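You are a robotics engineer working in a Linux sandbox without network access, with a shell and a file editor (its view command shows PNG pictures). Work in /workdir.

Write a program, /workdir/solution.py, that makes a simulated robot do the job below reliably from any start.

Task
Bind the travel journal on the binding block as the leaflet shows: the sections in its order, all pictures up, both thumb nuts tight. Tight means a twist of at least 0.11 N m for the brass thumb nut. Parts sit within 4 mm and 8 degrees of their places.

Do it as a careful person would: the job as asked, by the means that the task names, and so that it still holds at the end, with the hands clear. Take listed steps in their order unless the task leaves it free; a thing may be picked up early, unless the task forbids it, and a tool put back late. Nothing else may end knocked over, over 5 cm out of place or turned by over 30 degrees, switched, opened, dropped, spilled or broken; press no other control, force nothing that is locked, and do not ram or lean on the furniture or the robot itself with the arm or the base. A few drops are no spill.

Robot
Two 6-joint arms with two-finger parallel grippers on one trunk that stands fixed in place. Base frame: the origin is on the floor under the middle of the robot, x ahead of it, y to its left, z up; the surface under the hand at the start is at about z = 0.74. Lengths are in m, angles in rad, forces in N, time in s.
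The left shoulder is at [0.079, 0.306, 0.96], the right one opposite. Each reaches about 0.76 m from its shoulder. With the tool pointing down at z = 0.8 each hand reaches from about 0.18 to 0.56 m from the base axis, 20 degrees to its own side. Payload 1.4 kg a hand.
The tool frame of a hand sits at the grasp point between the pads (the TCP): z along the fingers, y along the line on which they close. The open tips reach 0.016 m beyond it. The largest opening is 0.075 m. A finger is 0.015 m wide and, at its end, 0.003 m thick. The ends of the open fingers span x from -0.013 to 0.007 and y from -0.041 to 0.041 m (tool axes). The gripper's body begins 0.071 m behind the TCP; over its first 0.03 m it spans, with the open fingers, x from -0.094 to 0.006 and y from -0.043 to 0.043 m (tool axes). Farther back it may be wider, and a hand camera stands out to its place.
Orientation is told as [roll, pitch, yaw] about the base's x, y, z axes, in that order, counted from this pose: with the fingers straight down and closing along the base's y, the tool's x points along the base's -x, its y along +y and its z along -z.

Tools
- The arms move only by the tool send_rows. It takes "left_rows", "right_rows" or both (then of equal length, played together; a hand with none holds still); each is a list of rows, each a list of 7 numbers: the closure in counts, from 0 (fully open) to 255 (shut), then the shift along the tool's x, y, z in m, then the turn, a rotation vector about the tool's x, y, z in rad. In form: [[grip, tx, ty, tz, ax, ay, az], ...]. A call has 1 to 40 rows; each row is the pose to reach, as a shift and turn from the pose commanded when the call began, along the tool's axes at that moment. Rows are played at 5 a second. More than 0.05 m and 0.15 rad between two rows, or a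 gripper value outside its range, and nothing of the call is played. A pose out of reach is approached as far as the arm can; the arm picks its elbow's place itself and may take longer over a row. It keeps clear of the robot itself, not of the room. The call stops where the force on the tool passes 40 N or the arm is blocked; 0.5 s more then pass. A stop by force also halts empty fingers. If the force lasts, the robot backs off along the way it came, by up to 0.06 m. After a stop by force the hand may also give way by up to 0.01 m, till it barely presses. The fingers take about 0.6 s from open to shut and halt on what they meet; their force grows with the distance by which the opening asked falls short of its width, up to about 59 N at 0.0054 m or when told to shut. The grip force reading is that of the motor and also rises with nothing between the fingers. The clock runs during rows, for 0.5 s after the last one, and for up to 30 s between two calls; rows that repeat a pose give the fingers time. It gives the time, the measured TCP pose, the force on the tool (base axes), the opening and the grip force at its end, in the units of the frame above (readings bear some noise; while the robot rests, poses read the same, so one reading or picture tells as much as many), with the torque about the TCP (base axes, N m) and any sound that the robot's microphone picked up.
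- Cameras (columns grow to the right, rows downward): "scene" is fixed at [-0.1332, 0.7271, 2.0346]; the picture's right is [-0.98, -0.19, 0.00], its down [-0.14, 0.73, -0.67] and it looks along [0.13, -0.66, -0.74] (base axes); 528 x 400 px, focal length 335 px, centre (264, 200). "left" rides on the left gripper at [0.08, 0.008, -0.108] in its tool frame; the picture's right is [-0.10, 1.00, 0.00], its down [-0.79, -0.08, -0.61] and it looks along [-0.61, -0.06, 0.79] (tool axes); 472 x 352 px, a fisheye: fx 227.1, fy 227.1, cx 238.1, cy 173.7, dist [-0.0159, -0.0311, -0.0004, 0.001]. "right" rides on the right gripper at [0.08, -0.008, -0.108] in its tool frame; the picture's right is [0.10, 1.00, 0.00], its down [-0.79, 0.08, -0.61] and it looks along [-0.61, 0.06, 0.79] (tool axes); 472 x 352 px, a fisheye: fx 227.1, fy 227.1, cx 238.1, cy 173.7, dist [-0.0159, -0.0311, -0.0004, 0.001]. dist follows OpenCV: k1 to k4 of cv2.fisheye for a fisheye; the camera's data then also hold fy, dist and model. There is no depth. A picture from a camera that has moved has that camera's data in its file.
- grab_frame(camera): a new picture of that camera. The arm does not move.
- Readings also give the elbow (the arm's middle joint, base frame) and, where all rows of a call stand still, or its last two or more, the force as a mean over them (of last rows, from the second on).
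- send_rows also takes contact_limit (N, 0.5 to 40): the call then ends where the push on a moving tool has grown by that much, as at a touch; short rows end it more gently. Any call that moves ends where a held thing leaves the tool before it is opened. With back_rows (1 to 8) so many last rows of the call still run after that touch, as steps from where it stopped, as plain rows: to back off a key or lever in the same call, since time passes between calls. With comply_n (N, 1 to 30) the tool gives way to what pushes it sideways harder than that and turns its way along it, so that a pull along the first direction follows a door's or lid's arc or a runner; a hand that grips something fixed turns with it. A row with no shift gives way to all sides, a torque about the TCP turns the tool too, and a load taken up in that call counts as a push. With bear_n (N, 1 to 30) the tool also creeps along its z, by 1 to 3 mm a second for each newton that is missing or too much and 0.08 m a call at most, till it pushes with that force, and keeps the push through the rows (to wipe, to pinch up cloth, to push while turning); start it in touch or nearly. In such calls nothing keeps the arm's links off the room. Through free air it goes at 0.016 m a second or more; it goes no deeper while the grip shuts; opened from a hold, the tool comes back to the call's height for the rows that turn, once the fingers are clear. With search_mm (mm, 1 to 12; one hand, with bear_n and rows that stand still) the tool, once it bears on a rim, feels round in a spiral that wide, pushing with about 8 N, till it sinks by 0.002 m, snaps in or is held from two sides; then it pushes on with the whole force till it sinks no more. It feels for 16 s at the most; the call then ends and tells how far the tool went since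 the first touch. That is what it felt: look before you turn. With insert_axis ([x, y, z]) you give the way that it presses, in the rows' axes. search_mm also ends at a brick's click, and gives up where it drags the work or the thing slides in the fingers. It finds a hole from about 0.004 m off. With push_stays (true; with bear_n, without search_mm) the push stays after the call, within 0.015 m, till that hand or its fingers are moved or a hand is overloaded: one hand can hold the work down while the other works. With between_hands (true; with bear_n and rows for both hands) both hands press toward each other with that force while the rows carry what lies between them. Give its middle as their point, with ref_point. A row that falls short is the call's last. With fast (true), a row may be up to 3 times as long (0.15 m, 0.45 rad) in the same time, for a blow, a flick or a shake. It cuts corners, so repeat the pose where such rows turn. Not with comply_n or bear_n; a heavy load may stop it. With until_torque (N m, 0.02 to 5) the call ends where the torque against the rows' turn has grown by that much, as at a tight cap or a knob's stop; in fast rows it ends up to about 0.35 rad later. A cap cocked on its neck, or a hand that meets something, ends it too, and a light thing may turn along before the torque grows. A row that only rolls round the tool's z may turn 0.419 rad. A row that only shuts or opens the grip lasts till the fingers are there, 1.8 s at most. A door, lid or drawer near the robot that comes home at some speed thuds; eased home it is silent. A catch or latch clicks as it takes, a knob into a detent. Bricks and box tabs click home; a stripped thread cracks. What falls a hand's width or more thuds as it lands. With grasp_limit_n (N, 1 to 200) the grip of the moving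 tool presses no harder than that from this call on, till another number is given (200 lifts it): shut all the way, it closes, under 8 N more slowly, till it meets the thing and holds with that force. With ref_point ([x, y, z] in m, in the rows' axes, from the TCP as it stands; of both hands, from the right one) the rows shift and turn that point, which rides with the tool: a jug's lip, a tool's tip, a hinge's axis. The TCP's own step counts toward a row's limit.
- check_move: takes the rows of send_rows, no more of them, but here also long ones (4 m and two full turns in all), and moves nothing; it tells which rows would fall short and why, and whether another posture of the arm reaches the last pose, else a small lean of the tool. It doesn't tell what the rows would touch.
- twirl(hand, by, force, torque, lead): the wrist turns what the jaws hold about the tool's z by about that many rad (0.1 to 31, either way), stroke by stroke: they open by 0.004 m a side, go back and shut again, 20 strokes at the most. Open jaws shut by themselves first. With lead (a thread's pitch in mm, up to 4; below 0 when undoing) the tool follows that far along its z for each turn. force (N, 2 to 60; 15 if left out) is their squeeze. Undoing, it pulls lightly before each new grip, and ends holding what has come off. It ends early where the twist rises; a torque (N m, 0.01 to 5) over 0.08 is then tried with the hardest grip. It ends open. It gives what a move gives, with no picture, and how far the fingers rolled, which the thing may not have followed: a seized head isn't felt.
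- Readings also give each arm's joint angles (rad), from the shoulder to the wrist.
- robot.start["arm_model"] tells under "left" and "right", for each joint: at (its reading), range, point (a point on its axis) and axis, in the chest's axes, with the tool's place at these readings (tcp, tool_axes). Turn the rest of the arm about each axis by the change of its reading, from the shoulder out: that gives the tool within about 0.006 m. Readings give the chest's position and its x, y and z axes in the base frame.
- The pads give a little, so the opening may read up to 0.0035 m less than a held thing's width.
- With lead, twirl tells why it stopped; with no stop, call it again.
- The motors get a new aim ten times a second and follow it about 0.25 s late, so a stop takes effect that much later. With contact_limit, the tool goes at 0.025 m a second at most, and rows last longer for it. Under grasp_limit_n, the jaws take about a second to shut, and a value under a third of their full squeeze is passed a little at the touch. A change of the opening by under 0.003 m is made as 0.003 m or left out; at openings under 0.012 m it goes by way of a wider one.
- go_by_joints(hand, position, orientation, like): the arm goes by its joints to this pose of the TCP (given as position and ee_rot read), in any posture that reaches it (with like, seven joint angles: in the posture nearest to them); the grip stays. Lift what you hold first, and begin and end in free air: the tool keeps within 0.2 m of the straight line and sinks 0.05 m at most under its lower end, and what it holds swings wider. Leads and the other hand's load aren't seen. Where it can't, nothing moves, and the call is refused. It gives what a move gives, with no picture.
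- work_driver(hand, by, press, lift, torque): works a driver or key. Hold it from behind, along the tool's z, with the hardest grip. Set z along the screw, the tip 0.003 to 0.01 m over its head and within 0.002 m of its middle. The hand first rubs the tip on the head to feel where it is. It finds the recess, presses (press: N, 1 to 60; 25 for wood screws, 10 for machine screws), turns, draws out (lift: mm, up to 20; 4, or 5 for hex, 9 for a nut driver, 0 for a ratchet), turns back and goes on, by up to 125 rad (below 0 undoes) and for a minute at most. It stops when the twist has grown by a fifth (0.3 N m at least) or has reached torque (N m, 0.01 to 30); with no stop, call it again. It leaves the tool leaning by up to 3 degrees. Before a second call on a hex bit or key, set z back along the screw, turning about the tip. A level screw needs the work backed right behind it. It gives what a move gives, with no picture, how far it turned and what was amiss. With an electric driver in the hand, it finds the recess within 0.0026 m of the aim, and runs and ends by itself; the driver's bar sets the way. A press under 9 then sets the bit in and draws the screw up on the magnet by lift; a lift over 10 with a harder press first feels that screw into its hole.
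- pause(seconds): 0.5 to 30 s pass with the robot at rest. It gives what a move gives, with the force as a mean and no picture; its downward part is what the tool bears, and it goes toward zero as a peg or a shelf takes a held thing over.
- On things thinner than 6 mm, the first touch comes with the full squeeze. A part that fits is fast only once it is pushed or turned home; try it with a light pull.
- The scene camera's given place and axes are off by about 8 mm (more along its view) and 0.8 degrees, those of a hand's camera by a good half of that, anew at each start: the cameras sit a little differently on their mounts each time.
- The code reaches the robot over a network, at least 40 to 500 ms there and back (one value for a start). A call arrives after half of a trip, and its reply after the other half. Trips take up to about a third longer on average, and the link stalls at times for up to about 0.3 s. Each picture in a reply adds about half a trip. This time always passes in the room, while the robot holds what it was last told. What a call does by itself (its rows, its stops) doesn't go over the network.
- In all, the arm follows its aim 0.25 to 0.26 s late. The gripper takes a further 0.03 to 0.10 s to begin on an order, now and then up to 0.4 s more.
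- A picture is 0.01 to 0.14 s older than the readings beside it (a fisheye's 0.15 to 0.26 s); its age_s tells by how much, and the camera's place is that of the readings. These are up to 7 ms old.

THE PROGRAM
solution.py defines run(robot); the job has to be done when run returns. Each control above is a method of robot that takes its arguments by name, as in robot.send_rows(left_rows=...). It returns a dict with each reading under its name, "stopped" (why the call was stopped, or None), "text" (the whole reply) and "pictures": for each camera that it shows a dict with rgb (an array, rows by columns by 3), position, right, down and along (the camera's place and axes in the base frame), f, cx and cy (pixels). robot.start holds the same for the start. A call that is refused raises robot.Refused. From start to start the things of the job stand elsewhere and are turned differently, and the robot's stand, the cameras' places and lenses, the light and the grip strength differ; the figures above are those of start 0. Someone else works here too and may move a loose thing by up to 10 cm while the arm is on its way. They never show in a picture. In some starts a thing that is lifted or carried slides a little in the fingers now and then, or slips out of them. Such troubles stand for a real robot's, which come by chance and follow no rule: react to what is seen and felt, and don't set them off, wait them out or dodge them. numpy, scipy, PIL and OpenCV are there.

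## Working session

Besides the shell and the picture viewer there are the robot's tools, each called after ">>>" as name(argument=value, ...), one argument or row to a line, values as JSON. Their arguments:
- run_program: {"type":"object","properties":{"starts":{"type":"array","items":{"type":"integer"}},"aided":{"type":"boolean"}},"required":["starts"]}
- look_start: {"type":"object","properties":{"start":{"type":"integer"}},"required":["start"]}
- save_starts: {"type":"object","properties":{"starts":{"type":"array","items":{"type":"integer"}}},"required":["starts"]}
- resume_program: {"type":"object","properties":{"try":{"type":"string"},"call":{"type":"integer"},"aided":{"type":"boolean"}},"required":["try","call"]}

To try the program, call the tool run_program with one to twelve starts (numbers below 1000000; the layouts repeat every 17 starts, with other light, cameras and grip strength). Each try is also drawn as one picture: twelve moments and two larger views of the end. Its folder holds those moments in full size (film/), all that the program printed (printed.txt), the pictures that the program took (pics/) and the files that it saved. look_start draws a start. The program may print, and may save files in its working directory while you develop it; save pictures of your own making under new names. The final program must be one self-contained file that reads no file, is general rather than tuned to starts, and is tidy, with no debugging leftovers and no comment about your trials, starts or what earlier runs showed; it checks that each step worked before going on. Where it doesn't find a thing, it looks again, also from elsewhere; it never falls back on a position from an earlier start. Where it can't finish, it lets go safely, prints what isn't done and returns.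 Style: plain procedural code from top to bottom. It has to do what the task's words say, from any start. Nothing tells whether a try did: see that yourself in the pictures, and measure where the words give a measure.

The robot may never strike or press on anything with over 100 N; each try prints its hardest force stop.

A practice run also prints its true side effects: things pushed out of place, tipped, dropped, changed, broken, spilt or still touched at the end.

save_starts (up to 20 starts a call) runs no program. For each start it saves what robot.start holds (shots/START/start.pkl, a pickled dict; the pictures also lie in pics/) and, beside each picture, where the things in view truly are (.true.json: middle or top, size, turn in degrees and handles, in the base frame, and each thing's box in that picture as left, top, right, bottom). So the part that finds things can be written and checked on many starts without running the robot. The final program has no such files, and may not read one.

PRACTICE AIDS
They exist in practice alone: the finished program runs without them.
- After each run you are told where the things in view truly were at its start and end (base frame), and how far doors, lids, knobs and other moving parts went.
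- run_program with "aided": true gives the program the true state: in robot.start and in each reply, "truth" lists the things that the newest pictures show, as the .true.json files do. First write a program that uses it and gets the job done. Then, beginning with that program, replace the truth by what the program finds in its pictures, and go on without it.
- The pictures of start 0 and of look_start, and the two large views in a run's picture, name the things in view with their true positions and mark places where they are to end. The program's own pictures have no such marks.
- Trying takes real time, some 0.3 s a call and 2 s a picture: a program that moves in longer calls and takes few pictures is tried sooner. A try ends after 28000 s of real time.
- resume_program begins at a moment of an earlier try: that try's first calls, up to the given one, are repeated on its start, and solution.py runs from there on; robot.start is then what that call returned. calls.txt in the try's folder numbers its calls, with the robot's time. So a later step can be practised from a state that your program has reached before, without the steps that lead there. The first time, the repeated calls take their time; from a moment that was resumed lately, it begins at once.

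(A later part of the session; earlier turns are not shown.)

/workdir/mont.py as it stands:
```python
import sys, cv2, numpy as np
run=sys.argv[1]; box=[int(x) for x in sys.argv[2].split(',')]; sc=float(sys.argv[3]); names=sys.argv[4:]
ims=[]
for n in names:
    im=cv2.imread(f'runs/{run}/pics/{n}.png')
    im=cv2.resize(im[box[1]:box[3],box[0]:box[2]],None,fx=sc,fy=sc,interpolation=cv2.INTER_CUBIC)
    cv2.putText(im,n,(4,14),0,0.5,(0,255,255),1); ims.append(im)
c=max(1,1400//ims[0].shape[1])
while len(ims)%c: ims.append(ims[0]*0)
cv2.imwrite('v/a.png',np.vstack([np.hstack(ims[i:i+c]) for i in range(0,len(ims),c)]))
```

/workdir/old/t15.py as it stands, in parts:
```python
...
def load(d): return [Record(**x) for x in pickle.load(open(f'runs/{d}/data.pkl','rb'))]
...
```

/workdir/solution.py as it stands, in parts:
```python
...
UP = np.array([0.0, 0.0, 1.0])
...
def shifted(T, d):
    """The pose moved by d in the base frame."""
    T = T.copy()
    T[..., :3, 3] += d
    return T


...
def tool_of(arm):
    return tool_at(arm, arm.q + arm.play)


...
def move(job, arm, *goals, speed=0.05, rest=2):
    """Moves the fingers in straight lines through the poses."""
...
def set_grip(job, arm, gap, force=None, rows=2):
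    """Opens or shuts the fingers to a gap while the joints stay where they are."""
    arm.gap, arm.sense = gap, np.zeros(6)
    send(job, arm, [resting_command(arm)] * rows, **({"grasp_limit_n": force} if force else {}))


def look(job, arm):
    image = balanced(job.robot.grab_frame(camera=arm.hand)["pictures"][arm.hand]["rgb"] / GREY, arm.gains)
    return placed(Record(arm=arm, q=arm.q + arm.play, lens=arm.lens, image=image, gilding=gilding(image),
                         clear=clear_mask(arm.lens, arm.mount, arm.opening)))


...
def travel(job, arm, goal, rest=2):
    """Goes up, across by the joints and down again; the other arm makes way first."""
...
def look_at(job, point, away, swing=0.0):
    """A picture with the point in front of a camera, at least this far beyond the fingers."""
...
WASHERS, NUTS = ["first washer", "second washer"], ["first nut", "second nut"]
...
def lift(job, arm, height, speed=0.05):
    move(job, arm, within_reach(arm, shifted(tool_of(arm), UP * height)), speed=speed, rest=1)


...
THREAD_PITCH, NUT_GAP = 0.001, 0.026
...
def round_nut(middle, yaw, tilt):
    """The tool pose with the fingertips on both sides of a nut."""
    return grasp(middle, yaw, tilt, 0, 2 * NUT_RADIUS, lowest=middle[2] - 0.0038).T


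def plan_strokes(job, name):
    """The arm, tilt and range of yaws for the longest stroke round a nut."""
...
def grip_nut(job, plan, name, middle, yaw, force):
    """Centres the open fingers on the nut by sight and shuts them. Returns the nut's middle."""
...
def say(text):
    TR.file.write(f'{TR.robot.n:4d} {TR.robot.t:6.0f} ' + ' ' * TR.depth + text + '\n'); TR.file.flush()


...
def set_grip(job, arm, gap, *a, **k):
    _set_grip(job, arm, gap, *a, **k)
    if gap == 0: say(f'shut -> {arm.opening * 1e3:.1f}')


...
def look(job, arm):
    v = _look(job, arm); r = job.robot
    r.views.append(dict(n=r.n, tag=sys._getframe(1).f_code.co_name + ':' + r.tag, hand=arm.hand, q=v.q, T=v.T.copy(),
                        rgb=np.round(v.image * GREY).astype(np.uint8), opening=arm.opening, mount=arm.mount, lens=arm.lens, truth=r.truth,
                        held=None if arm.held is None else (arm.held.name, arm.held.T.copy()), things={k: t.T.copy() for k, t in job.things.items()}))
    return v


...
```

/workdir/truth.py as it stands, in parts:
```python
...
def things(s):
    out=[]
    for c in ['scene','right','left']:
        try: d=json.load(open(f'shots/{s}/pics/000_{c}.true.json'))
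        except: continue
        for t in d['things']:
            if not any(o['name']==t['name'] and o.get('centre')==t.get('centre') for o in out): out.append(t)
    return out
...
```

```bash
cd /workdir && ls shots | head -30; python - <<'E'
import json,glob
for s in (1,):
  for f in glob.glob(f'shots/{s}/pics/*.true.json'):
    d=json.load(open(f))
    L=d if isinstance(d,list) else d.get('things',d)
    for t in L:
        if 'nut' in json.dumps(t) or 'post' in json.dumps(t): print(f,t)
E
sed -n 120,200p harness.py; cat build.py; cat tt.py
```

```text
0
1
10
11
12
13
14
15
16
2
3
4
5
6
7
8
9
shots/1/pics/000_scene.true.json {'name': 'brass post bar', 'centre': [0.353, -0.402, 0.77], 'size': [0.018, 0.054, 0.059], 'yaw': 85.0, 'tilt': 0, 'foot_top_z': [0.74, 0.799], 'box': [184, 182, 192, 192]}
shots/1/pics/000_scene.true.json {'name': 'brass thumb nut', 'centre': [0.516, -0.371, 0.748], 'size': [0.016, 0.015, 0.013], 'yaw': -1.0, 'tilt': 90, 'foot_top_z': [0.738, 0.758]}
shots/1/pics/000_scene.true.json {'name': 'brass thumb nut', 'centre': [0.429, -0.415, 0.746], 'size': [0.016, 0.015, 0.013], 'yaw': -68.0, 'tilt': 0, 'foot_top_z': [0.74, 0.753]}
shots/1/pics/000_right.true.json {'name': 'brass post bar', 'centre': [0.353, -0.402, 0.77], 'size': [0.018, 0.054, 0.059], 'yaw': 85.0, 'tilt': 0, 'foot_top_z': [0.74, 0.799], 'box': [125, 91, 150, 136]}
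shots/1/pics/000_right.true.json {'name': 'brass thumb nut', 'centre': [0.516, -0.371, 0.748], 'size': [0.016, 0.015, 0.013], 'yaw': -1.0, 'tilt': 90, 'foot_top_z': [0.738, 0.758]}
shots/1/pics/000_right.true.json {'name': 'brass thumb nut', 'centre': [0.429, -0.415, 0.746], 'size': [0.016, 0.015, 0.013], 'yaw': -68.0, 'tilt': 0, 'foot_top_z': [0.74, 0.753], 'box': [135, 144, 145, 155]}
shots/1/pics/000_left.true.json {'name': 'brass post bar', 'centre': [0.353, -0.402, 0.77], 'size': [0.018, 0.054, 0.059], 'yaw': 85.0, 'tilt': 0, 'foot_top_z': [0.74, 0.799], 'box': [34, 150, 56, 184]}
shots/1/pics/000_left.true.json {'name': 'brass thumb nut', 'centre': [0.516, -0.371, 0.748], 'size': [0.016, 0.015, 0.013], 'yaw': -1.0, 'tilt': 90, 'foot_top_z': [0.738, 0.758], 'box': [82, 210, 90, 218]}
shots/1/pics/000_left.true.json {'name': 'brass thumb nut', 'centre': [0.429, -0.415, 0.746], 'size': [0.016, 0.015, 0.013], 'yaw': -68.0, 'tilt': 0, 'foot_top_z': [0.74, 0.753], 'box': [57, 184, 63, 193]}


def look(job, arm):
    v = _look(job, arm); r = job.robot
    r.views.append(dict(n=r.n, tag=sys._getframe(1).f_code.co_name + ':' + r.tag, hand=arm.hand, q=v.q, T=v.T.copy(),
                        rgb=np.round(v.image * GREY).astype(np.uint8), opening=arm.opening, mount=arm.mount, lens=arm.lens, truth=r.truth,
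                        held=None if arm.held is None else (arm.held.name, arm.held.T.copy()), things={k: t.T.copy() for k, t in job.things.items()}))
    return v


def checkpoint(job, name):
    r = job.robot; job.robot = None
    pickle.dump((r.n, job), open(f'ck_{name}.pkl', 'wb')); job.robot = r
    say(f'## checkpoint {name}')


_persist = persist
STEP = Record(k=0)


def persist(job, step, *arguments):
    TR.job = job
    if STOP_AFTER is not None: job.twists = dict.fromkeys(NUTS, 0.0)
    job.robot.tag = arguments[0] if arguments else ''
    if RESUME and STEP.k <= RESUME[1]:
        if STEP.k == RESUME[1]:
            n, old = pickle.load(open(f'/workdir/runs/{RESUME[0]}/ck_{RESUME[1]}.pkl', 'rb'))
            vars(old).setdefault("twists", {}); old.robot = job.robot; old.robot.n = n; vars(job).update(vars(old))
        elif STEP.k == 0:
            job.order = pickle.load(open(f'/workdir/runs/{RESUME[0]}/ck_0.pkl', 'rb'))[1].order
        STEP.k += 1
        return
    if STOP_AFTER is not None and STEP.k > STOP_AFTER: return
    _persist(job, step, *arguments)
    checkpoint(job, STEP.k); STEP.k += 1


_run = run
if RESUME:
    new_job = lambda robot: Record(robot=robot)


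def run(robot):
    TR.file = open('trace.txt', 'w'); TR.robot = Spy(robot); STEP.k = 0; TR.depth = 0; DROPPED.clear()
    try:
        _run(TR.robot)
    except Exception:
        say(traceback.format_exc()); print(traceback.format_exc()[-600:])
    finally:
        pickle.dump(dict(views=TR.robot.views, log=TR.robot.log), open('dev.pkl', 'wb')); checkpoint(TR.job, 'end')
        text = open('trace.txt').read()
        print(f'calls {TR.robot.n} t {TR.robot.t:.0f} pictures {len(TR.robot.views)} mishaps {text.count("!!")}')


_line_up = line_up


def line_up(job, arm, T, point, within):
    kind = kind_of(arm.held.name); key = 'over ' + arm.held.name
    DROPPED[key] = DROPPED.get(key, 0) + 1
    if DROPPED[key] in DROP.get('over ' + kind, ()):
        chance = np.random.default_rng(int(job.robot.t * 10)); name = arm.held.name
        lift(job, arm, chance.uniform(0.003, 0.02))
        move(job, arm, within_reach(arm, tool_of(arm) @ pose(R=turn((0, chance.choice((-1, 1)) * 0.3 * (kind == 'bar'), 0)))), speed=0.05)
        arm.gap = min(arm.held.grasp.width + 0.008, FULL_OPENING)
        try:
            move(job, arm, within_reach(arm, shifted(tool_of(arm), np.r_[chance.normal(size=2) * 0.012, 0.05])), speed=0.12)
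        except RuntimeError:
            set_grip(job, arm, arm.gap, rows=4)
        say('## forced drop of ' + name)
        raise RuntimeError('forced drop')
    return _line_up(job, arm, T, point, within)
# build.py [final] | [resume RUN STEP] [stop STEP]
import glob,sys
s=''.join(open(f).read() for f in sorted(glob.glob('/workdir/src/*.py'))); a=sys.argv[1:]
if 'final' not in a:
    h=open('/workdir/harness.py').read()
    if 'resume' in a:
        i=a.index('resume'); h=h.replace('RESUME = None',f'RESUME = ({a[i+1]!r}, {int(a[i+2])})')
        import pickle; print('call',pickle.load(open(f'/workdir/runs/{a[i+1]}/ck_{a[i+2]}.pkl','rb'))[0])
    if 'stop' in a: h=h.replace('STOP_AFTER = None',f'STOP_AFTER = {int(a[a.index("stop")+1])}')
    if 'drop' in a: h=h.replace('DROP = {}','DROP = '+a[a.index('drop')+1])
    s+='\n'+h
open('/workdir/solution.py','w').write(s); compile(s,'solution.py','exec'); print(len(s.splitlines()),'lines')
# tt.py RUN a b name.. : truth of things per view between calls
import pickle,sys,numpy as np
sys.path.insert(0,'/workdir'); from dv import *
D=pickle.load(open(f'/workdir/runs/{sys.argv[1]}/dev.pkl','rb')); a,b=map(int,sys.argv[2:4]); last=None
for v in D['views']:
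    if a<=v['n']<=b:
        s=' | '.join(f"{t['name'].split()[-1][:4]} {np.round(np.array(t['centre'])*1e3,1).tolist()} {t.get('yaw',0):.0f}" for t in v['truth'] or [] if any(k in t['name'] for k in sys.argv[4:]))
        if s!=last: print(v['n'],v['tag'][:22],s)
        last=s
```

```bash
cd /workdir && cat src/60_handling.py; grep -n -i "nut" src/40_models.py src/42_spotting.py src/52_finding.py src/55_grasps.py src/50_survey.py
```

```text
# ---------------------------------------------------------------- taking and putting down

# How far a held thing may have shifted and turned along the tool's axes.
LOOSENESS = {"plate": (0.003, 0.0005, 0.002, 0.02, 0.05, 0.01), "bar": (0.002, 0.0005, 0.002, 0.005, 0.005, 0.02),
             "washer": (0.002, 0.0005, 0.002, 0.008, 0.005, 0.008), "nut": (0.002, 0.0005, 0.002, 0.008, 0.005, 0.008)}
PLATE_SLIDES = list(product((0,), (0, 0.003), (0, -0.07, 0.07, -0.14, 0.14)))
SMALL_SLIDES = [(x, 0, 0) for x in (0, -0.002, 0.002, -0.004, 0.004, -0.006, 0.006)]


def grips(arm, width):
    return width - 0.0045 < arm.opening < width + 0.003


def hold_at(arm, T):
    """The tool pose that puts the held thing at T."""
    return T @ inverse(arm.held.T)


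def lift(job, arm, height, speed=0.05):
    move(job, arm, within_reach(arm, shifted(tool_of(arm), UP * height)), speed=speed, rest=1)


def see_held(view):
    """Measures how the held thing sits in the fingers, where it may have slid or tipped. Returns how far it has.

    A small part looks the same when it is nearer and higher, so its height is kept as it was felt.
    """
    arm, held, tool = view.arm, view.arm.held, tool_at(view.arm, view.q)
    if not grips(arm, held.grasp.width):
        raise RuntimeError("the %s has left the fingers" % held.name)
    small, fits = held.name not in PAINTS, []
    for x, z, pitch in SMALL_SLIDES if small else PLATE_SLIDES:
        guess = tool @ pose(PAD_POINT + (x, 0, z), turn((0, pitch, 0))) @ pose(-PAD_POINT) @ held.T
        lever = np.kron(np.eye(2), tool[:3, :3])
        lever[:3, 3:] = np.cross(tool[:3, :3].T, guess[:3, 3] - apply(tool, PAD_POINT)).T
        covariance = lever @ np.diag(LOOSENESS[kind_of(held.name)]) ** 2 @ lever.T
        if small:
            covariance -= np.outer(covariance[2], covariance[2]) / (covariance[2, 2] + 1e-9)
            fits.append(fit_outline(view, slid_to(view, guess, (tool @ held.T)[2, 3]), outline_of(held.name),
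                                    covariance, (3, 2, 2)))
        else:
            fits.append(fit_flat(view, guess, outline_of(held.name), covariance, (6, 4, 3, 2)))
        if fits[0].support > 0.8:
            break
    weights = np.array([worth(fit) for fit in fits])
    weights[0] *= 1.9 if small else 1.3
    if not small:  # seen edge on, a plate's outline would suit any line in the picture
        weights *= [min(apply(inverse(fit.T), view.T[:3, 3])[2] / 0.03, 1) for fit in fits]
    fit = fits[weights.argmax()]
    held.seen = fit.support > (0.65 if small else 0.45) and fit.seen > 0.3
    if not held.seen:
        return 0.0
    before, held.T = held.T, inverse(tool) @ fit.T
    return np.linalg.norm(apply(held.T, corners_of(held.name)) - apply(before, corners_of(held.name)), axis=1).max()


def feel_floor(job, name, plan, view, T):
    """Touches what a low part lies on with the open fingers, as its height is hard to see. Returns its pose by that."""
    arm, goal, tips = plan.arm, T @ plan.grasp.T, hand_points(plan.grasp.gap)
    floor = T[2, 3] - table_height(T, kind_of(name)) + TABLE_Z
    over = apply(goal, tips)[:, 2].min() - floor
    if not -0.001 < over < 0.004:
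        return T
    move(job, arm, shifted(goal, UP * 0.008), within_reach(arm, shifted(goal, UP * (-over - 0.006))), speed=0.03)
    return slid_to(view, T, T[2, 3] + apply(tool_of(arm), tips)[:, 2].min() - floor)


def pick(job, name, plan):
    """Takes a thing; False if it was not as expected."""
    arm, g, thing = plan.arm, plan.grasp, job.things[name]
    arm.gap = g.gap
    above = thing.T @ g.T
    misses = sum(np.linalg.norm(failed[:3, 3] - above[:3, 3]) < 0.012 for failed in job.failed_grasps)
    job.failed_grasps.append(above)
    above = shifted(above, UP * (apply(thing.T, corners_of(name))[:, 2].max() + 0.01
                                 - apply(above, hand_points(g.gap))[:, 2].min()))
    travel(job, arm, within_reach(arm, above))
    view = look(job, arm)
    T = see(job, view, name)
    if T is None and misses > 1:  # it has just been seen there from elsewhere, once more
        T = thing.T
    if T is None or (name == "back" and holes_first(view, T) is not T):
        job.things[name].sure = False
        return False
    if name in NUTS + WASHERS:
        T = feel_floor(job, name, plan, view, T)
    goal = T @ g.T
    if name in WASHERS and not is_lying(T):  # it is so flat that the fingertips must brush what it lies on
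        goal = shifted(goal, -0.002 * UP)
    move(job, arm, shifted(goal, UP * 0.008), goal, speed=0.03)
    settle(job, arm, goal, within=(0.001, 0.0012, 0.015, 0.02), tries=3)
    before = tool_of(arm)
    blocked = before[2, 3] - goal[2, 3] > 0.003
    job.handled.add(name)
    if not blocked:
        set_grip(job, arm, 0, GRIP_FORCE[kind_of(name)] * (1 + 7 * abs(g.point[0])), 7)
    if blocked or not grips(arm, g.width):
        job.things[name].sure = False
        set_grip(job, arm, g.gap, rows=4)
        lift(job, arm, 0.03)
        return False
    arm.held = Record(name=name, T=inverse(before) @ T, points=corners_of(name), grasp=g, origin=T)
    arm.held.T[1, 3] -= apply(arm.held.T, g.point)[1]
    del job.things[name], job.failed_grasps[-1]
    lift(job, arm, 0.02, speed=0.04)
    see_held(look(job, arm))
    return True


def let_go(job, arm, rise=0.03):
    held = arm.held
    job.things[held.name], arm.held = thing_at(tool_of(arm) @ held.T, sure=False), None
    set_grip(job, arm, held.grasp.gap, rows=4)
    lift(job, arm, rise)


def put_down(job, arm, goal):
    """Puts the held thing down at a stop on its way."""
    name, origin = arm.held.name, arm.held.origin
    travel(job, arm, within_reach(arm, hold_at(arm, shifted(goal.T, UP * 0.015))))
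    see_held(look(job, arm))
    T = hold_at(arm, goal.T)
    lowest = apply(goal.T, corners_of(name))[:, 2].min() if name in PAINTS else apply(T, load_points(arm))[:, 2].min()
    T = shifted(T, UP * (goal.floor + 0.0005 - lowest))
    move(job, arm, shifted(T, UP * 0.008), T, speed=0.03)
    let_go(job, arm)
    thing = job.things[name]
    if name in PAINTS:
        job.things[name] = thing_at(levelled(thing.T, goal.floor + thickness(name)),
                                    level=abs(goal.floor - REST_Z) < 1e-6)
    else:
        stance = thing.T if is_lying(thing.T) else upright(thing.T)
        height = goal.floor - TABLE_Z + table_height(stance, kind_of(name))
        job.things[name] = thing_at(shifted(stance, UP * (height - stance[2, 3])), goal.floor == BLOCK_Z,
                                    not is_lying(origin))


def slide(job, name, contact, direction, length):
    """Slides a thing with the shut fingertips, after the plates that lie in its way."""
    length, ahead = free_way(job, name, contact, direction, length)
    if ahead:
        find(job, ahead)
        gap = (job.things[ahead].T[:3, 3] - job.things[name].T[:3, 3]) @ direction - 2 * PLATE_HALF[1]
        if gap - length < FINGER_ROOM:
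            slide(job, ahead, contact, direction, length - gap + FINGER_ROOM + 0.004)
            gap = (job.things[ahead].T[:3, 3] - job.things[name].T[:3, 3]) @ direction - 2 * PLATE_HALF[1]
            length = min(length, gap - 0.8 * FINGER_ROOM)
    hook = plan_hook(job, name, contact, direction, length) if length > 0.003 else None
    if hook is None:
        return
    arm, thing = hook.arm, job.things[name]
    arm.gap = 0.0
    top = apply(thing.T, corners_of(name))[:, 2].max()
    rise = top + 0.008 - apply(hook.first, hand_points(0))[:, 2].min()
    travel(job, arm, within_reach(arm, shifted(hook.first, UP * rise)))
    move(job, arm, hook.first, speed=0.03)
    settle(job, arm, hook.first, within=(0.003, 0.001, 0.05, 0.05), tries=2)
    job.things[name] = thing_at(pushed(thing.T, contact, direction, length), sure=False)
    move(job, arm, hook.last, speed=0.03)
    move(job, arm, within_reach(arm, shifted(hook.last, UP * rise - 0.004 * direction)), rest=1)
    find(job, name)


def fetch(job, name, goals, rise):
    """Takes a thing in a grasp that suits one of the goals. It may be slid nearer or change hands on the way."""
    def best_plan(T):
        grasps = grasps_for(name, T)
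        direct = None if is_lying(T) and not goals[0].floor else plan_move(job, name, T, grasps, goals, rise)
        if cost_of(direct) <= 2 or (direct and stops >= 2):
            return direct
        relay = plan_move(job, name, T, grasps, stops_for(job, name, spare_places(job, name, T), goals, rise), 0.015)
        return min(direct, relay, key=cost_of)

    stops = 0
    for _ in range(12):
        find(job, name)
        T = job.things[name].T
        plan = best_plan(T)
        awkward = plan is None or plan.grasp.cost > 1.3
        way = plan_slide(job, name, lambda T: cost_of(best_plan(T)), cost_of(plan)) if awkward else None
        if way:
            slide(job, name, way.contact, way.direction, way.length)
            if plan is None or distance(job.things[name].T, T) > 0.005:
                continue
        if plan is None:
            job.things[name].sure = False
            raise RuntimeError("there is no way to take the %s" % name)
        if pick(job, name, plan):
            if any(plan.goal is goal for goal in goals):
                return plan
            put_down(job, plan.arm, plan.goal)
            stops += 1
    raise RuntimeError("the %s could not be taken" % name)


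def free_hands(job):
    """After a mishap: notes what was lost, puts down what is still held and lifts the hands."""
    for arm in job.arms.values():
        take_readings(job, job.robot.pause(seconds=1.0))
        held = arm.held
        if held and not grips(arm, held.grasp.width):
            job.things[held.name] = thing_at(levelled(tool_of(arm) @ held.T, REST_Z), sure=False)
            arm.held = None
        elif held:
            lift(job, arm, max(TRAVEL_Z - apply(tool_of(arm), load_points(arm))[:, 2].min(), 0.001), speed=0.03)
            g = Record(**{**vars(held.grasp), "T": inverse(held.T)})
            places = spare_places(job, held.name, tool_of(arm) @ held.T)
            plan = plan_move(job, held.name, None, [g], places, 0.015, [arm])
            floor = apply(held.origin, corners_of(held.name))[:, 2].min()
            put_down(job, arm, plan.goal if plan else goal_at(held.origin, floor=floor))
            job.things[held.name].sure = False
        elif arm.opening < arm.gap - 0.002 or (arm.gap == 0 and arm.opening > 0.002):
            set_grip(job, arm, min(arm.opening + 0.012, FULL_OPENING), rows=4)


def persist(job, step, *arguments):
    """Tries a step till it has worked; after a few mishaps the last one is passed on."""
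    mishap = None
    for _ in range(6):
        try:
            if mishap:
                free_hands(job)
            if "block" in job.things and not job.things["block"].sure:
                find_block(job)
            return step(job, *arguments)
        except (RuntimeError, LookupError, ValueError, job.robot.Refused) as error:
            mishap = error
    raise RuntimeError(mishap)
src/40_models.py:104:# The bar's frame lies in the middle of its underside, a nut's and a washer's in their middle; z is the bore.
src/40_models.py:107:NUT_RADIUS, NUT_HEIGHT = 0.0076, 0.013
src/40_models.py:109:RING_SIZE = {"nut": (NUT_RADIUS, NUT_HEIGHT / 2), "washer": (WASHER_RADIUS, WASHER_HEIGHT / 2)}
src/40_models.py:155:def nut_outline(eye):
src/40_models.py:156:    end, shoulder = np.copysign([NUT_HEIGHT / 2, NUT_HEIGHT / 2 - 0.0005], eye[2])
src/40_models.py:157:    edges = rod_edges(np.zeros(3), NUT_RADIUS, -0.005, 0.005, eye, like_brass, 0.5)
src/40_models.py:158:    edges.append(arc_edge((0, 0, shoulder), NUT_RADIUS, arc_toward(-eye, 13, 1.35), 1, like_brass))
src/40_models.py:159:    edges.append(arc_edge((0, 0, -shoulder), NUT_RADIUS, arc_toward(eye, 9, 1.35), 1, like_brass, 0.7))
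src/40_models.py:181:    outlines = {"block": block_outline(True), "bar": bar_outline, "nut": nut_outline, "washer": washer_outline}
src/42_spotting.py:124:                                 + [side[unit(side) @ unit(eye * (1, 1, 0)) > 0.6]] * (kind == "nut" or is_lying(T))))
src/42_spotting.py:136:def nut_marks(view, T):
src/42_spotting.py:137:    """How well a nut at this pose explains its dark bore and its knurl, which runs along the bore."""
src/42_spotting.py:142:    side = ring(NUT_RADIUS, 0, 40)
src/42_spotting.py:148:    bore, face = (shade(project(view, apply(T, ring(radius, np.copysign(NUT_HEIGHT / 2, eye[2])))))
src/42_spotting.py:166:    """All that looks like a bar, a nut or a washer in a picture, the likeliest first."""
src/52_finding.py:117:def nut_stance(sightings, T):
src/52_finding.py:118:    """The same for a nut, whose outline is much alike in every stance."""
src/52_finding.py:120:        fits = [(view, fit_small(view, shifted(stance, fit.T[:3, 3]), "nut", STANDING * (0.5, 0.5, 1, 1, 1, 0.1)))
src/52_finding.py:122:        return np.mean([fit.support + nut_marks(view, fit.T) for view, fit in fits]) + 0.4 * stance[2, 2]
src/52_finding.py:146:                elif kind == "nut":
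src/52_finding.py:147:                    thing.T = resting(job, nut_stance(sightings, thing.T), name)
src/55_grasps.py:6:GRIP_FORCE = {"plate": 25, "bar": 45, "washer": 15, "nut": 15}
src/55_grasps.py:46:    """Grasps across a standing nut or washer."""
src/55_grasps.py:86:    return bar_grasps() if kind == "bar" else ring_grasps(NUT_RADIUS, -0.0045)
src/50_survey.py:6:WASHERS, NUTS = ["first washer", "second washer"], ["first nut", "second nut"]
src/50_survey.py:180:    for kind, names in (("bar", ["bar"]), ("nut", NUTS), ("washer", WASHERS)):
```

```bash
cd /workdir && ls runs | tr '\n' ' ' | cut -c1-3000; echo; ls runs/*/dev.pkl | wc -l; ls runs/039_start86/pics | head -5; du -sh runs
```

```text
002_start0 003_start11 004_start0 005_start1 005_start11 005_start4 005_start6 006_start0 006_start1 006_start2 006_start3 006_start4 006_start5 006_start6 006_start7 006_start8 007_start1 007_start14 007_start6 008_start17 008_start18 008_start19 008_start20 009_start1 009_start11 009_start4 009_start6 010_start6 011_start6 012_start6 013_start6 014_start6 015_start6 016_start6 017_start6 018_start6 019_start34 019_start36 019_start37 019_start39 019_start41 019_start42 019_start43 019_start44 019_start46 019_start47 019_start48 019_start50 020_start14 020_start16 020_start5 020_start6 021_start5 021_start6 022_start14 022_start16 022_start5 022_start6 023_start14 023_start6 024_start14 024_start6 025_start14 025_start16 025_start2 025_start6 026_start14 026_start16 026_start2 026_start6 027_start14 027_start16 027_start2 027_start9 028_start4 029_start14 029_start16 029_start2 029_start4 030_start2 031_start0 031_start16 031_start2 031_start4 032_start1 032_start10 032_start11 032_start15 032_start3 032_start4 032_start7 032_start8 033_start12 033_start13 033_start15 033_start4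 033_start5 033_start7 033_start8 033_start9 034_start0 034_start11 034_start12 034_start14 034_start3 034_start4 034_start6 034_start9 035_start51 035_start52 035_start53 035_start54 035_start55 035_start57 035_start61 035_start62 035_start65 035_start67 036_start51 037_start51 038_start68 038_start70 038_start71 038_start72 038_start73 038_start75 038_start76 038_start77 038_start79 038_start80 038_start81 038_start83 039_start100 039_start85 039_start86 039_start87 039_start89 039_start90 039_start92 039_start93 039_start95 039_start96 039_start97 039_start98 040_start100 041_start100 041_start85 041_start87 041_start90 041_start92 041_start95 041_start96 041_start98 042_start100 042_start86 042_start90 042_start93 042_start96 042_start97 043_start102 043_start103 043_start104 043_start105 043_start106 043_start107 043_start108 043_start109 043_start110 043_start111 043_start112 043_start113 044_start114 044_start115 044_start116 044_start117 044_start118 044_start119 044_start120 044_start121 044_start123 044_start126 044_start129 044_start130 x51 

118
000_left.json
000_left.png
000_right.json
000_right.png
000_scene.json
11G	runs
```

```bash
cd /workdir && python build.py resume 044_start120 13 stop 14 && cat > t60.py <<'E'
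import pickle,glob,sys,numpy as np
sys.path.insert(0,'/workdir')
import dv
for f in sorted(glob.glob('runs/03[1-9]_*/dev.pkl')):
    try: D=pickle.load(open(f,'rb'))
    except Exception as e: print(f,'ERR',e); continue
    seen=[]
    for v in D['views']:
        for t in v.get('truth') or []:
            if 'nut' in t['name'] and t['centre'][2]>0.815:
                k=(v['tag'].split(':')[0] in('grip_nut','tighten'), round(t['tilt']/20)*20)
                if k not in seen: seen.append(k)
    last=[(round(t['centre'][2]*1e3),t['tilt']) for v in D['views'][-1:] for t in v.get('truth') or [] if 'nut' in t['name']]
    tl=sorted({round(t['tilt']/30)*30 for v in D['views'] for t in v.get('truth') or [] if 'nut' in t['name']})
    if tl!=[0]: print(f[5:-8],tl,seen,last)
E
timeout 500 python t60.py
```

```text
call 457
3151 lines
035_start52 [0, 90] [(False, 0), (True, 0)] [(820, 0), (820, 0)]
035_start54 [0, 120] [(False, 0)] [(778, 128), (750, 128)]
036_start51 [] [] []
039_start86 [0, 90] [(False, 0), (False, 80), (False, 100)] [(767, 91), (826, 0)]
039_start95 [0, 30, 90] [(False, 0), (True, 0)] [(820, 0), (820, 0)]
```

>>> resume_program(
  try="044_start120",
  call=457,
  aided=true,
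)

```text
start 120: the program ran to its end; ended at 1132 s after 51 calls; force stops 0; side effects: none; picture: runs/045_start120/film.png
truly, at the start (base frame, m): binding block middle [0.421, 0.02, 0.755], turned -90.0 degrees; brass post bar middle [0.353, -0.402, 0.77], turned 85.0 degrees; black back cover middle [0.272, 0.005, 0.756], turned -85.0 degrees; purple journal section middle [0.388, -0.195, 0.756], turned -87.0 degrees; yellow journal section middle [0.295, 0.229, 0.756], turned -83.0 degrees; teal journal section middle [0.557, 0.262, 0.756], turned -83.0 degrees; red journal section middle [0.476, -0.19, 0.756], turned -87.0 degrees; green journal section middle [0.383, 0.24, 0.756], turned -83.0 degrees; pink journal section middle [0.564, -0.185, 0.756], turned -87.0 degrees; blue journal section middle [0.47, 0.251, 0.756], turned -83.0 degrees; orange journal section middle [0.3, -0.199, 0.756], turned -87.0 degrees; brown front cover middle [0.563, 0.039, 0.756], turned -85.0 degrees; leather washer middle [0.394, -0.33, 0.758], turned 90.0 degrees; leather washer middle [0.444, -0.33, 0.758], turned 90.0 degrees; brass thumb nut middle [0.516, -0.371, 0.748], turned -1.0 degrees; brass thumb nut middle [0.429, -0.415, 0.746], turned -68.0 degrees
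truly, at the end (base frame, m): binding block middle [0.421, 0.02, 0.755], turned -90.0 degrees; brass post bar middle [0.421, 0.093, 0.796], turned 90.0 degrees; black back cover middle [0.418, 0.02, 0.772], turned -92.0 degrees; purple journal section middle [0.419, 0.02, 0.775], turned -92.0 degrees; yellow journal section middle [0.426, 0.02, 0.779], turned -87.0 degrees; teal journal section middle [0.425, 0.02, 0.783], turned -87.0 degrees; red journal section middle [0.425, 0.02, 0.787], turned -87.0 degrees; green journal section middle [0.425, 0.02, 0.791], turned -87.0 degrees; pink journal section middle [0.42, 0.02, 0.795], turned -91.0 degrees; blue journal section middle [0.42, 0.02, 0.799], turned -90.0 degrees; orange journal section middle [0.421, 0.02, 0.803], turned -90.0 degrees; brown front cover middle [0.42, 0.02, 0.807], turned -90.0 degrees; leather washer middle [0.439, 0.093, 0.811], turned 79.0 degrees; leather washer middle [0.403, 0.094, 0.811], turned 120.0 degrees; brass thumb nut middle [0.516, -0.371, 0.748], turned -1.0 degrees; brass thumb nut middle [0.439, 0.093, 0.826], turned -70.0 degrees
The journal is bound. The nuts took 0.00 and 0.00 N m, as read.
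calls 508 t 1132 pictures 13 mishaps 1
```

```bash
cd /workdir; cat runs/045_start120/trace.txt | cut -c1-130 | sed 's/  */ /g'; python - <<'E'
import pickle,sys
sys.path.insert(0,'/workdir'); import dv
D=pickle.load(open('runs/045_start120/dev.pkl','rb'))
for v in D['views']:
    print(v['n'],v['tag'],[(t['centre'],t['yaw'],t['tilt']) for t in v['truth'] or [] if 'nut' in t['name']])
E
```

```text
 457 1020 put_nut first nut [-73. 18. 0.]
 457 1020 inspect_small first nut
 460 1027 fit_small -> fit s0.95 v1.00 m0.95 <429.4 -414.3 746.7 y0.4 l0.0>
 462 1034 fit_small -> fit s0.95 v1.00 m0.95 <428.1 -416.2 746.9 y0.2 l0.0>
 462 1034 inspect_small -> True
 462 1034 plan_move -> R c1.0 p[0. 0. 0.] t-10 r0 y-75
 462 1034 pick first nut R c1.0 p[0. 0. 0.] t-10 r0 y-75
 464 1042 fit_small -> fit s0.87 v1.00 m0.87 <428.4 -413.9 747.0 y-0.6 l0.0>
 464 1042 see first nut -> <428.4 -413.9 747.0 y-0.6 l0.0>
 465 1045 feel_floor -> <428.4 -413.9 747.0 y-0.6 l0.0>
 466 1048 settle -> 0.8214
 467 1050 shut -> 14.8
 469 1052 see_held -> 0.0002825
 469 1052 pick -> True
 469 1052 feel_nut R .
 470 1054 [STOPPED send_rows: stopped in row 8 (right hand): the held thing left the tool; the commanded pose is now the measu
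 472 1056 !! feel_nut: the right arm was stopped: stopped in row 8 (right hand): the held thing left the tool; the commanded p
 472 1056 free_hands 
 474 1059 put_nut first nut [-73. 18. 0.]
 476 1063 fit_small -> fit s0.29 v1.00 m0.07 <439.2 92.9 826.1 y-90.2 l0.0>
 478 1066 fit_small -> fit s0.34 v1.00 m0.03 <433.6 95.2 825.6 y-89.6 l0.0>
 478 1066 inspect_small first nut
 480 1070 fit_small -> fit s0.95 v1.00 m0.95 <434.1 -417.0 751.8 y1.3 l0.0>
 482 1077 fit_small -> fit s0.92 v1.00 m0.92 <432.3 -420.2 751.5 y5.6 l0.0>
 482 1077 inspect_small -> True
 482 1077 plan_move -> R c1.0 p[0. 0. 0.] t-10 r0 y-90
 482 1077 pick first nut R c1.0 p[0. 0. 0.] t-10 r0 y-90
 484 1085 fit_small -> fit s0.97 v1.00 m0.97 <435.4 -419.0 746.9 y0.3 l0.0>
 484 1085 see first nut -> <435.4 -419.0 746.9 y0.3 l0.0>
 485 1088 feel_floor -> <435.4 -418.9 747.2 y0.3 l0.0>
 488 1094 settle -> 0.3548
 489 1096 shut -> 14.8
 491 1098 see_held -> 0.0005197
 491 1098 pick -> True
 491 1098 feel_nut R .
 495 1111 too_high -> -0.0005334
 495 1111 see_held -> 0.0002901
 497 1116 see_held -> 6.548e-05
 497 1116 fit_outline -> fit s1.00 v0.40 m0.00 <420.3 21.3 770.9 y-90.1 l2.1>
 497 1116 fit_outline -> fit s1.00 v0.39 m0.00 <419.7 20.5 770.7 y-90.2 l0.3>
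 497 1116 see block 0.12 -> <419.7 20.5 770.7 y-90.2 l0.0>
 497 1116 fit_outline -> fit s0.69 v1.00 m0.00 <420.2 93.2 766.7 y-89.8 l0.0>
 497 1116 look_at_block -> (,<419.9 20.2 770.4 y-90.1 l0.0>)
 504 1126 settle -> 0.2726
 505 1129 too_high -> -0.005104
 505 1129 too_high -> -0.005104
 508 1132 fit_small -> fit s0.76 v1.00 m0.76 <438.6 93.2 828.4 y-90.8 l0.0>
 508 1132 ## checkpoint 14
 508 1132 ## checkpoint end
460 look_at:first nut [([0.516, -0.371, 0.748], -1.0, 90), ([0.429, -0.415, 0.746], -68.0, 0)]
462 look_at:first nut [([0.516, -0.371, 0.748], -1.0, 90), ([0.429, -0.415, 0.746], -68.0, 0)]
464 pick:first nut [([0.516, -0.371, 0.748], -1.0, 90), ([0.429, -0.415, 0.746], -68.0, 0)]
469 pick:first nut [([0.516, -0.371, 0.748], -1.0, 90), ([0.429, -0.415, 0.765], -68.0, 0)]
476 look_at:first nut [([0.516, -0.371, 0.748], -1.0, 90), ([0.436, -0.419, 0.746], -81.0, 0)]
478 look_at:first nut [([0.516, -0.371, 0.748], -1.0, 90), ([0.436, -0.419, 0.746], -81.0, 0)]
480 look_at:first nut [([0.516, -0.371, 0.748], -1.0, 90), ([0.436, -0.419, 0.746], -81.0, 0)]
482 look_at:first nut [([0.516, -0.371, 0.748], -1.0, 90), ([0.436, -0.419, 0.746], -81.0, 0)]
484 pick:first nut [([0.516, -0.371, 0.748], -1.0, 90), ([0.436, -0.419, 0.746], -81.0, 0)]
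491 pick:first nut [([0.516, -0.371, 0.748], -1.0, 90), ([0.435, -0.419, 0.765], -82.0, 0)]
495 feel_height:first nut [([0.516, -0.371, 0.748], -1.0, 90), ([0.417, 0.005, 0.814], -67.0, 0)]
497 look_at_block:first nut [([0.516, -0.371, 0.748], -1.0, 90), ([0.439, 0.087, 0.852], -67.0, 1)]
508 checking_views:first nut [([0.516, -0.371, 0.748], -1.0, 90), ([0.439, 0.093, 0.826], -70.0, 0)]
```

```bash
cd /workdir && ls runs/044_start120/pics | grep png | sort -n | awk 'NR>112 && NR<=142' | tr '\n' ' '; python - <<'E'
import json
for n in ('509_right','511_right'):
    try: print(json.load(open(f'runs/044_start120/pics/{n}.json')))
    except Exception as e: print(e)
E
```

```text
472_right.png 479_left.png 481_left.png 485_right.png 487_right.png 489_right.png 497_right.png 499_right.png 506_right.png 510_right.png 512_right.png 514_right.png 519_right.png 526_left.png 528_left.png 530_right.png 532_right.png 535_right.png 540_right.png 544_right.png 546_right.png 552_right.png 554_right.png 557_right.png 560_right.png 566_right.png 569_right.png 575_left.png 577_left.png 579_left.png [Errno 2] No such file or directory: 'runs/044_start120/pics/509_right.json'
[Errno 2] No such file or directory: 'runs/044_start120/pics/511_right.json'
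```

```bash
cd /workdir && python mont.py 044_start120 150,90,330,250 2.55 510_right 512_right 514_right 519_right 532_right 535_right 540_right 544_right 546_right 552_right 554_right 557_right
```

```text
(no output)
```

View /workdir/v/a.png

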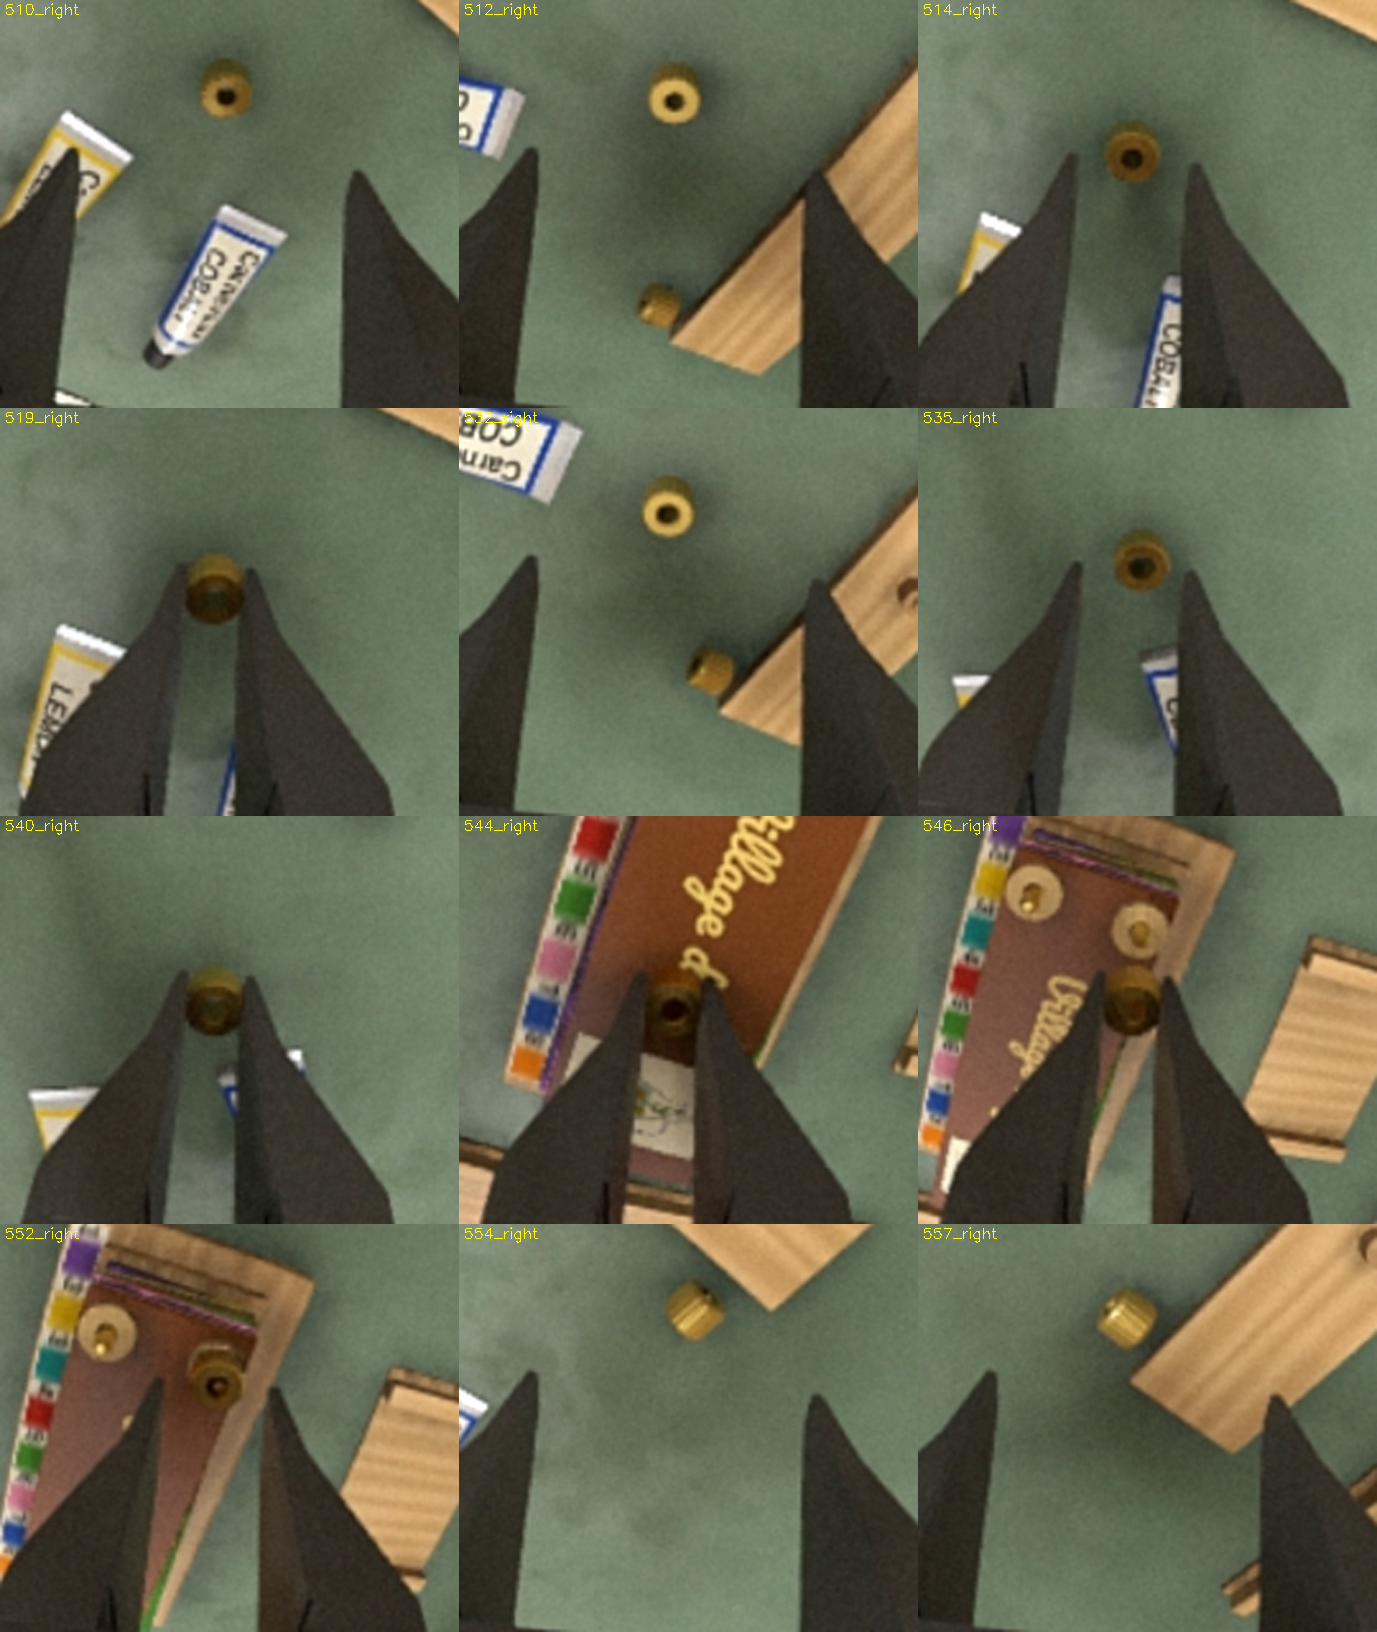

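```bash
cd /workdir && python build.py resume 044_start120 14 && cat >> solution.py <<'E'


def nuts_truth(job, text):
    say(text + ' ' + str([(t['centre'], t['yaw'], t['tilt']) for t in job.robot.truth or [] if 'nut' in t['name'] or 'bar' in t['name']]))


def put_nut(job, name, hole):
    name = NUTS[0]
    look_at(job, job.things[name].T[:3, 3], 0.05, 0); nuts_truth(job, 'start')
    job.things[name].T[2, 3] = 0.820
    plan = plan_strokes(job, name); arm = plan.arm; middle = job.things[name].T[:3, 3].copy()
    arm.gap = NUT_GAP; yaw = (plan.high + plan.low) / 2
    travel(job, arm, shifted(round_nut(middle, yaw, plan.tilt), UP * 0.02))
    move(job, arm, *(shifted(round_nut(middle, yaw, plan.tilt), UP * z) for z in (0.014, 0)), speed=0.03)
    middle = grip_nut(job, plan, name, middle, yaw, 15)
    for z in (0.004, 0.008, 0.012, 0.016, 0.008, 0.004, -0.002):
        move(job, arm, shifted(round_nut(middle, yaw, plan.tilt), UP * z), speed=0.02)
        look(job, arm); nuts_truth(job, 'z %.3f tool %.4f' % (z, tool_of(arm)[2, 3]))
    set_grip(job, arm, NUT_GAP, rows=4); lift(job, arm, 0.03); look(job, arm); nuts_truth(job, 'end')
    raise SystemError('done')
E
```

```text
call 501
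3151 lines
```

>>> resume_program(
  try="044_start120",
  call=501,
  aided=true,
)

```text
start 120: the program ran to its end; ended at 1242 s after 66 calls; force stops 0; side effects: none; picture: runs/046_start120/film.png
truly, at the start (base frame, m): binding block middle [0.421, 0.02, 0.755], turned -90.0 degrees; brass post bar middle [0.353, -0.402, 0.77], turned 85.0 degrees; black back cover middle [0.272, 0.005, 0.756], turned -85.0 degrees; purple journal section middle [0.388, -0.195, 0.756], turned -87.0 degrees; yellow journal section middle [0.295, 0.229, 0.756], turned -83.0 degrees; teal journal section middle [0.557, 0.262, 0.756], turned -83.0 degrees; red journal section middle [0.476, -0.19, 0.756], turned -87.0 degrees; green journal section middle [0.383, 0.24, 0.756], turned -83.0 degrees; pink journal section middle [0.564, -0.185, 0.756], turned -87.0 degrees; blue journal section middle [0.47, 0.251, 0.756], turned -83.0 degrees; orange journal section middle [0.3, -0.199, 0.756], turned -87.0 degrees; brown front cover middle [0.563, 0.039, 0.756], turned -85.0 degrees; leather washer middle [0.394, -0.33, 0.758], turned 90.0 degrees; leather washer middle [0.444, -0.33, 0.758], turned 90.0 degrees; brass thumb nut middle [0.516, -0.371, 0.748], turned -1.0 degrees; brass thumb nut middle [0.429, -0.415, 0.746], turned -68.0 degrees
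truly, at the end (base frame, m): binding block middle [0.421, 0.02, 0.755], turned -90.0 degrees; brass post bar middle [0.421, 0.094, 0.796], turned 90.0 degrees; black back cover middle [0.421, 0.02, 0.772], turned -90.0 degrees; purple journal section middle [0.422, 0.02, 0.775], turned -90.0 degrees; yellow journal section middle [0.421, 0.02, 0.779], turned -90.0 degrees; teal journal section middle [0.421, 0.02, 0.783], turned -90.0 degrees; red journal section middle [0.421, 0.02, 0.787], turned -90.0 degrees; green journal section middle [0.421, 0.02, 0.791], turned -90.0 degrees; pink journal section middle [0.419, 0.021, 0.795], turned -92.0 degrees; blue journal section middle [0.42, 0.021, 0.799], turned -91.0 degrees; orange journal section middle [0.42, 0.021, 0.803], turned -91.0 degrees; brown front cover middle [0.42, 0.021, 0.807], turned -91.0 degrees; leather washer middle [0.439, 0.093, 0.811], turned 88.0 degrees; leather washer middle [0.404, 0.094, 0.811], turned 143.0 degrees; brass thumb nut middle [0.516, -0.371, 0.748], turned -1.0 degrees; brass thumb nut middle [0.429, -0.418, 0.746], turned -71.0 degrees
Stopped, as the fingers missed the first nut. Not done: the second nut on; the stack evened up; the first nut tight; the second nut tight; the first nut tight; the second nut tight; the stack straight on the block.
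calls 567 t 1242 pictures 12 mishaps 6
```

```bash
cd /workdir; cat runs/046_start120/trace.txt | cut -c1-200 | sed 's/  */ /g' | head -40
```

```text
 504 1140 start [([0.421, 0.093, 0.796], 90.0, 0), ([0.516, -0.371, 0.748], -1.0, 90), ([0.429, -0.418, 0.746], -71.0, 0)]
 504 1140 plan_strokes -> L t0 -2.54..1.54
 507 1146 fit_outline -> fit s0.29 v1.00 m0.00 <435.8 95.4 820.0 y-48.2 l0.0>
 509 1148 settle -> 0.268
 510 1150 shut -> 4.7
 510 1150 !! grip_nut: the fingers missed the first nut
 510 1150 free_hands 
 515 1157 start [([0.421, 0.093, 0.796], 90.0, 0), ([0.516, -0.371, 0.748], -1.0, 90), ([0.429, -0.418, 0.746], -71.0, 0)]
 515 1157 plan_strokes -> L t0 -2.54..1.54
 518 1163 fit_outline -> fit s0.32 v1.00 m0.00 <435.3 94.2 820.0 y3.2 l0.0>
 518 1163 settle -> 0.9026
 519 1164 shut -> 4.7
 519 1164 !! grip_nut: the fingers missed the first nut
 519 1164 free_hands 
 525 1172 start [([0.421, 0.093, 0.796], 90.0, 0), ([0.516, -0.371, 0.748], -1.0, 90), ([0.429, -0.418, 0.746], -71.0, 0)]
 525 1172 plan_strokes -> L t0 -2.54..1.54
 528 1178 fit_outline -> fit s0.34 v1.00 m0.00 <436.5 95.2 820.0 y-59.7 l0.0>
 530 1180 settle -> 0.506
 531 1182 shut -> 4.7
 531 1182 !! grip_nut: the fingers missed the first nut
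 531 1182 free_hands 
 536 1189 start [([0.421, 0.093, 0.796], 89.0, 0), ([0.516, -0.371, 0.748], -1.0, 90), ([0.429, -0.418, 0.746], -71.0, 0)]
 536 1189 plan_strokes -> L t0 -2.54..1.54
 539 1196 fit_outline -> fit s0.34 v1.00 m0.00 <436.2 94.5 820.0 y-27.4 l0.0>
 541 1198 settle -> 0.914
 542 1200 shut -> 4.7
 542 1200 !! grip_nut: the fingers missed the first nut
 542 1200 free_hands 
 548 1208 start [([0.421, 0.093, 0.796], 90.0, 0), ([0.516, -0.371, 0.748], -1.0, 90), ([0.429, -0.418, 0.746], -71.0, 0)]
 548 1208 plan_strokes -> L t0 -2.54..1.54
 551 1213 fit_outline -> fit s0.37 v1.00 m0.00 <435.5 94.7 820.0 y-55.2 l0.0>
 551 1213 settle -> 0.6202
 552 1216 shut -> 4.7
 552 1216 !! grip_nut: the fingers missed the first nut
 552 1216 free_hands 
 557 1223 start [([0.421, 0.093, 0.796], 90.0, 0), ([0.516, -0.371, 0.748], -1.0, 90), ([0.429, -0.418, 0.746], -71.0, 0)]
 557 1223 plan_strokes -> L t0 -2.54..1.54
 560 1228 fit_outline -> fit s0.34 v1.00 m0.00 <436.5 94.9 820.0 y-30.4 l0.0>
 560 1228 settle -> 0.7127
 561 1230 shut -> 4.7
```

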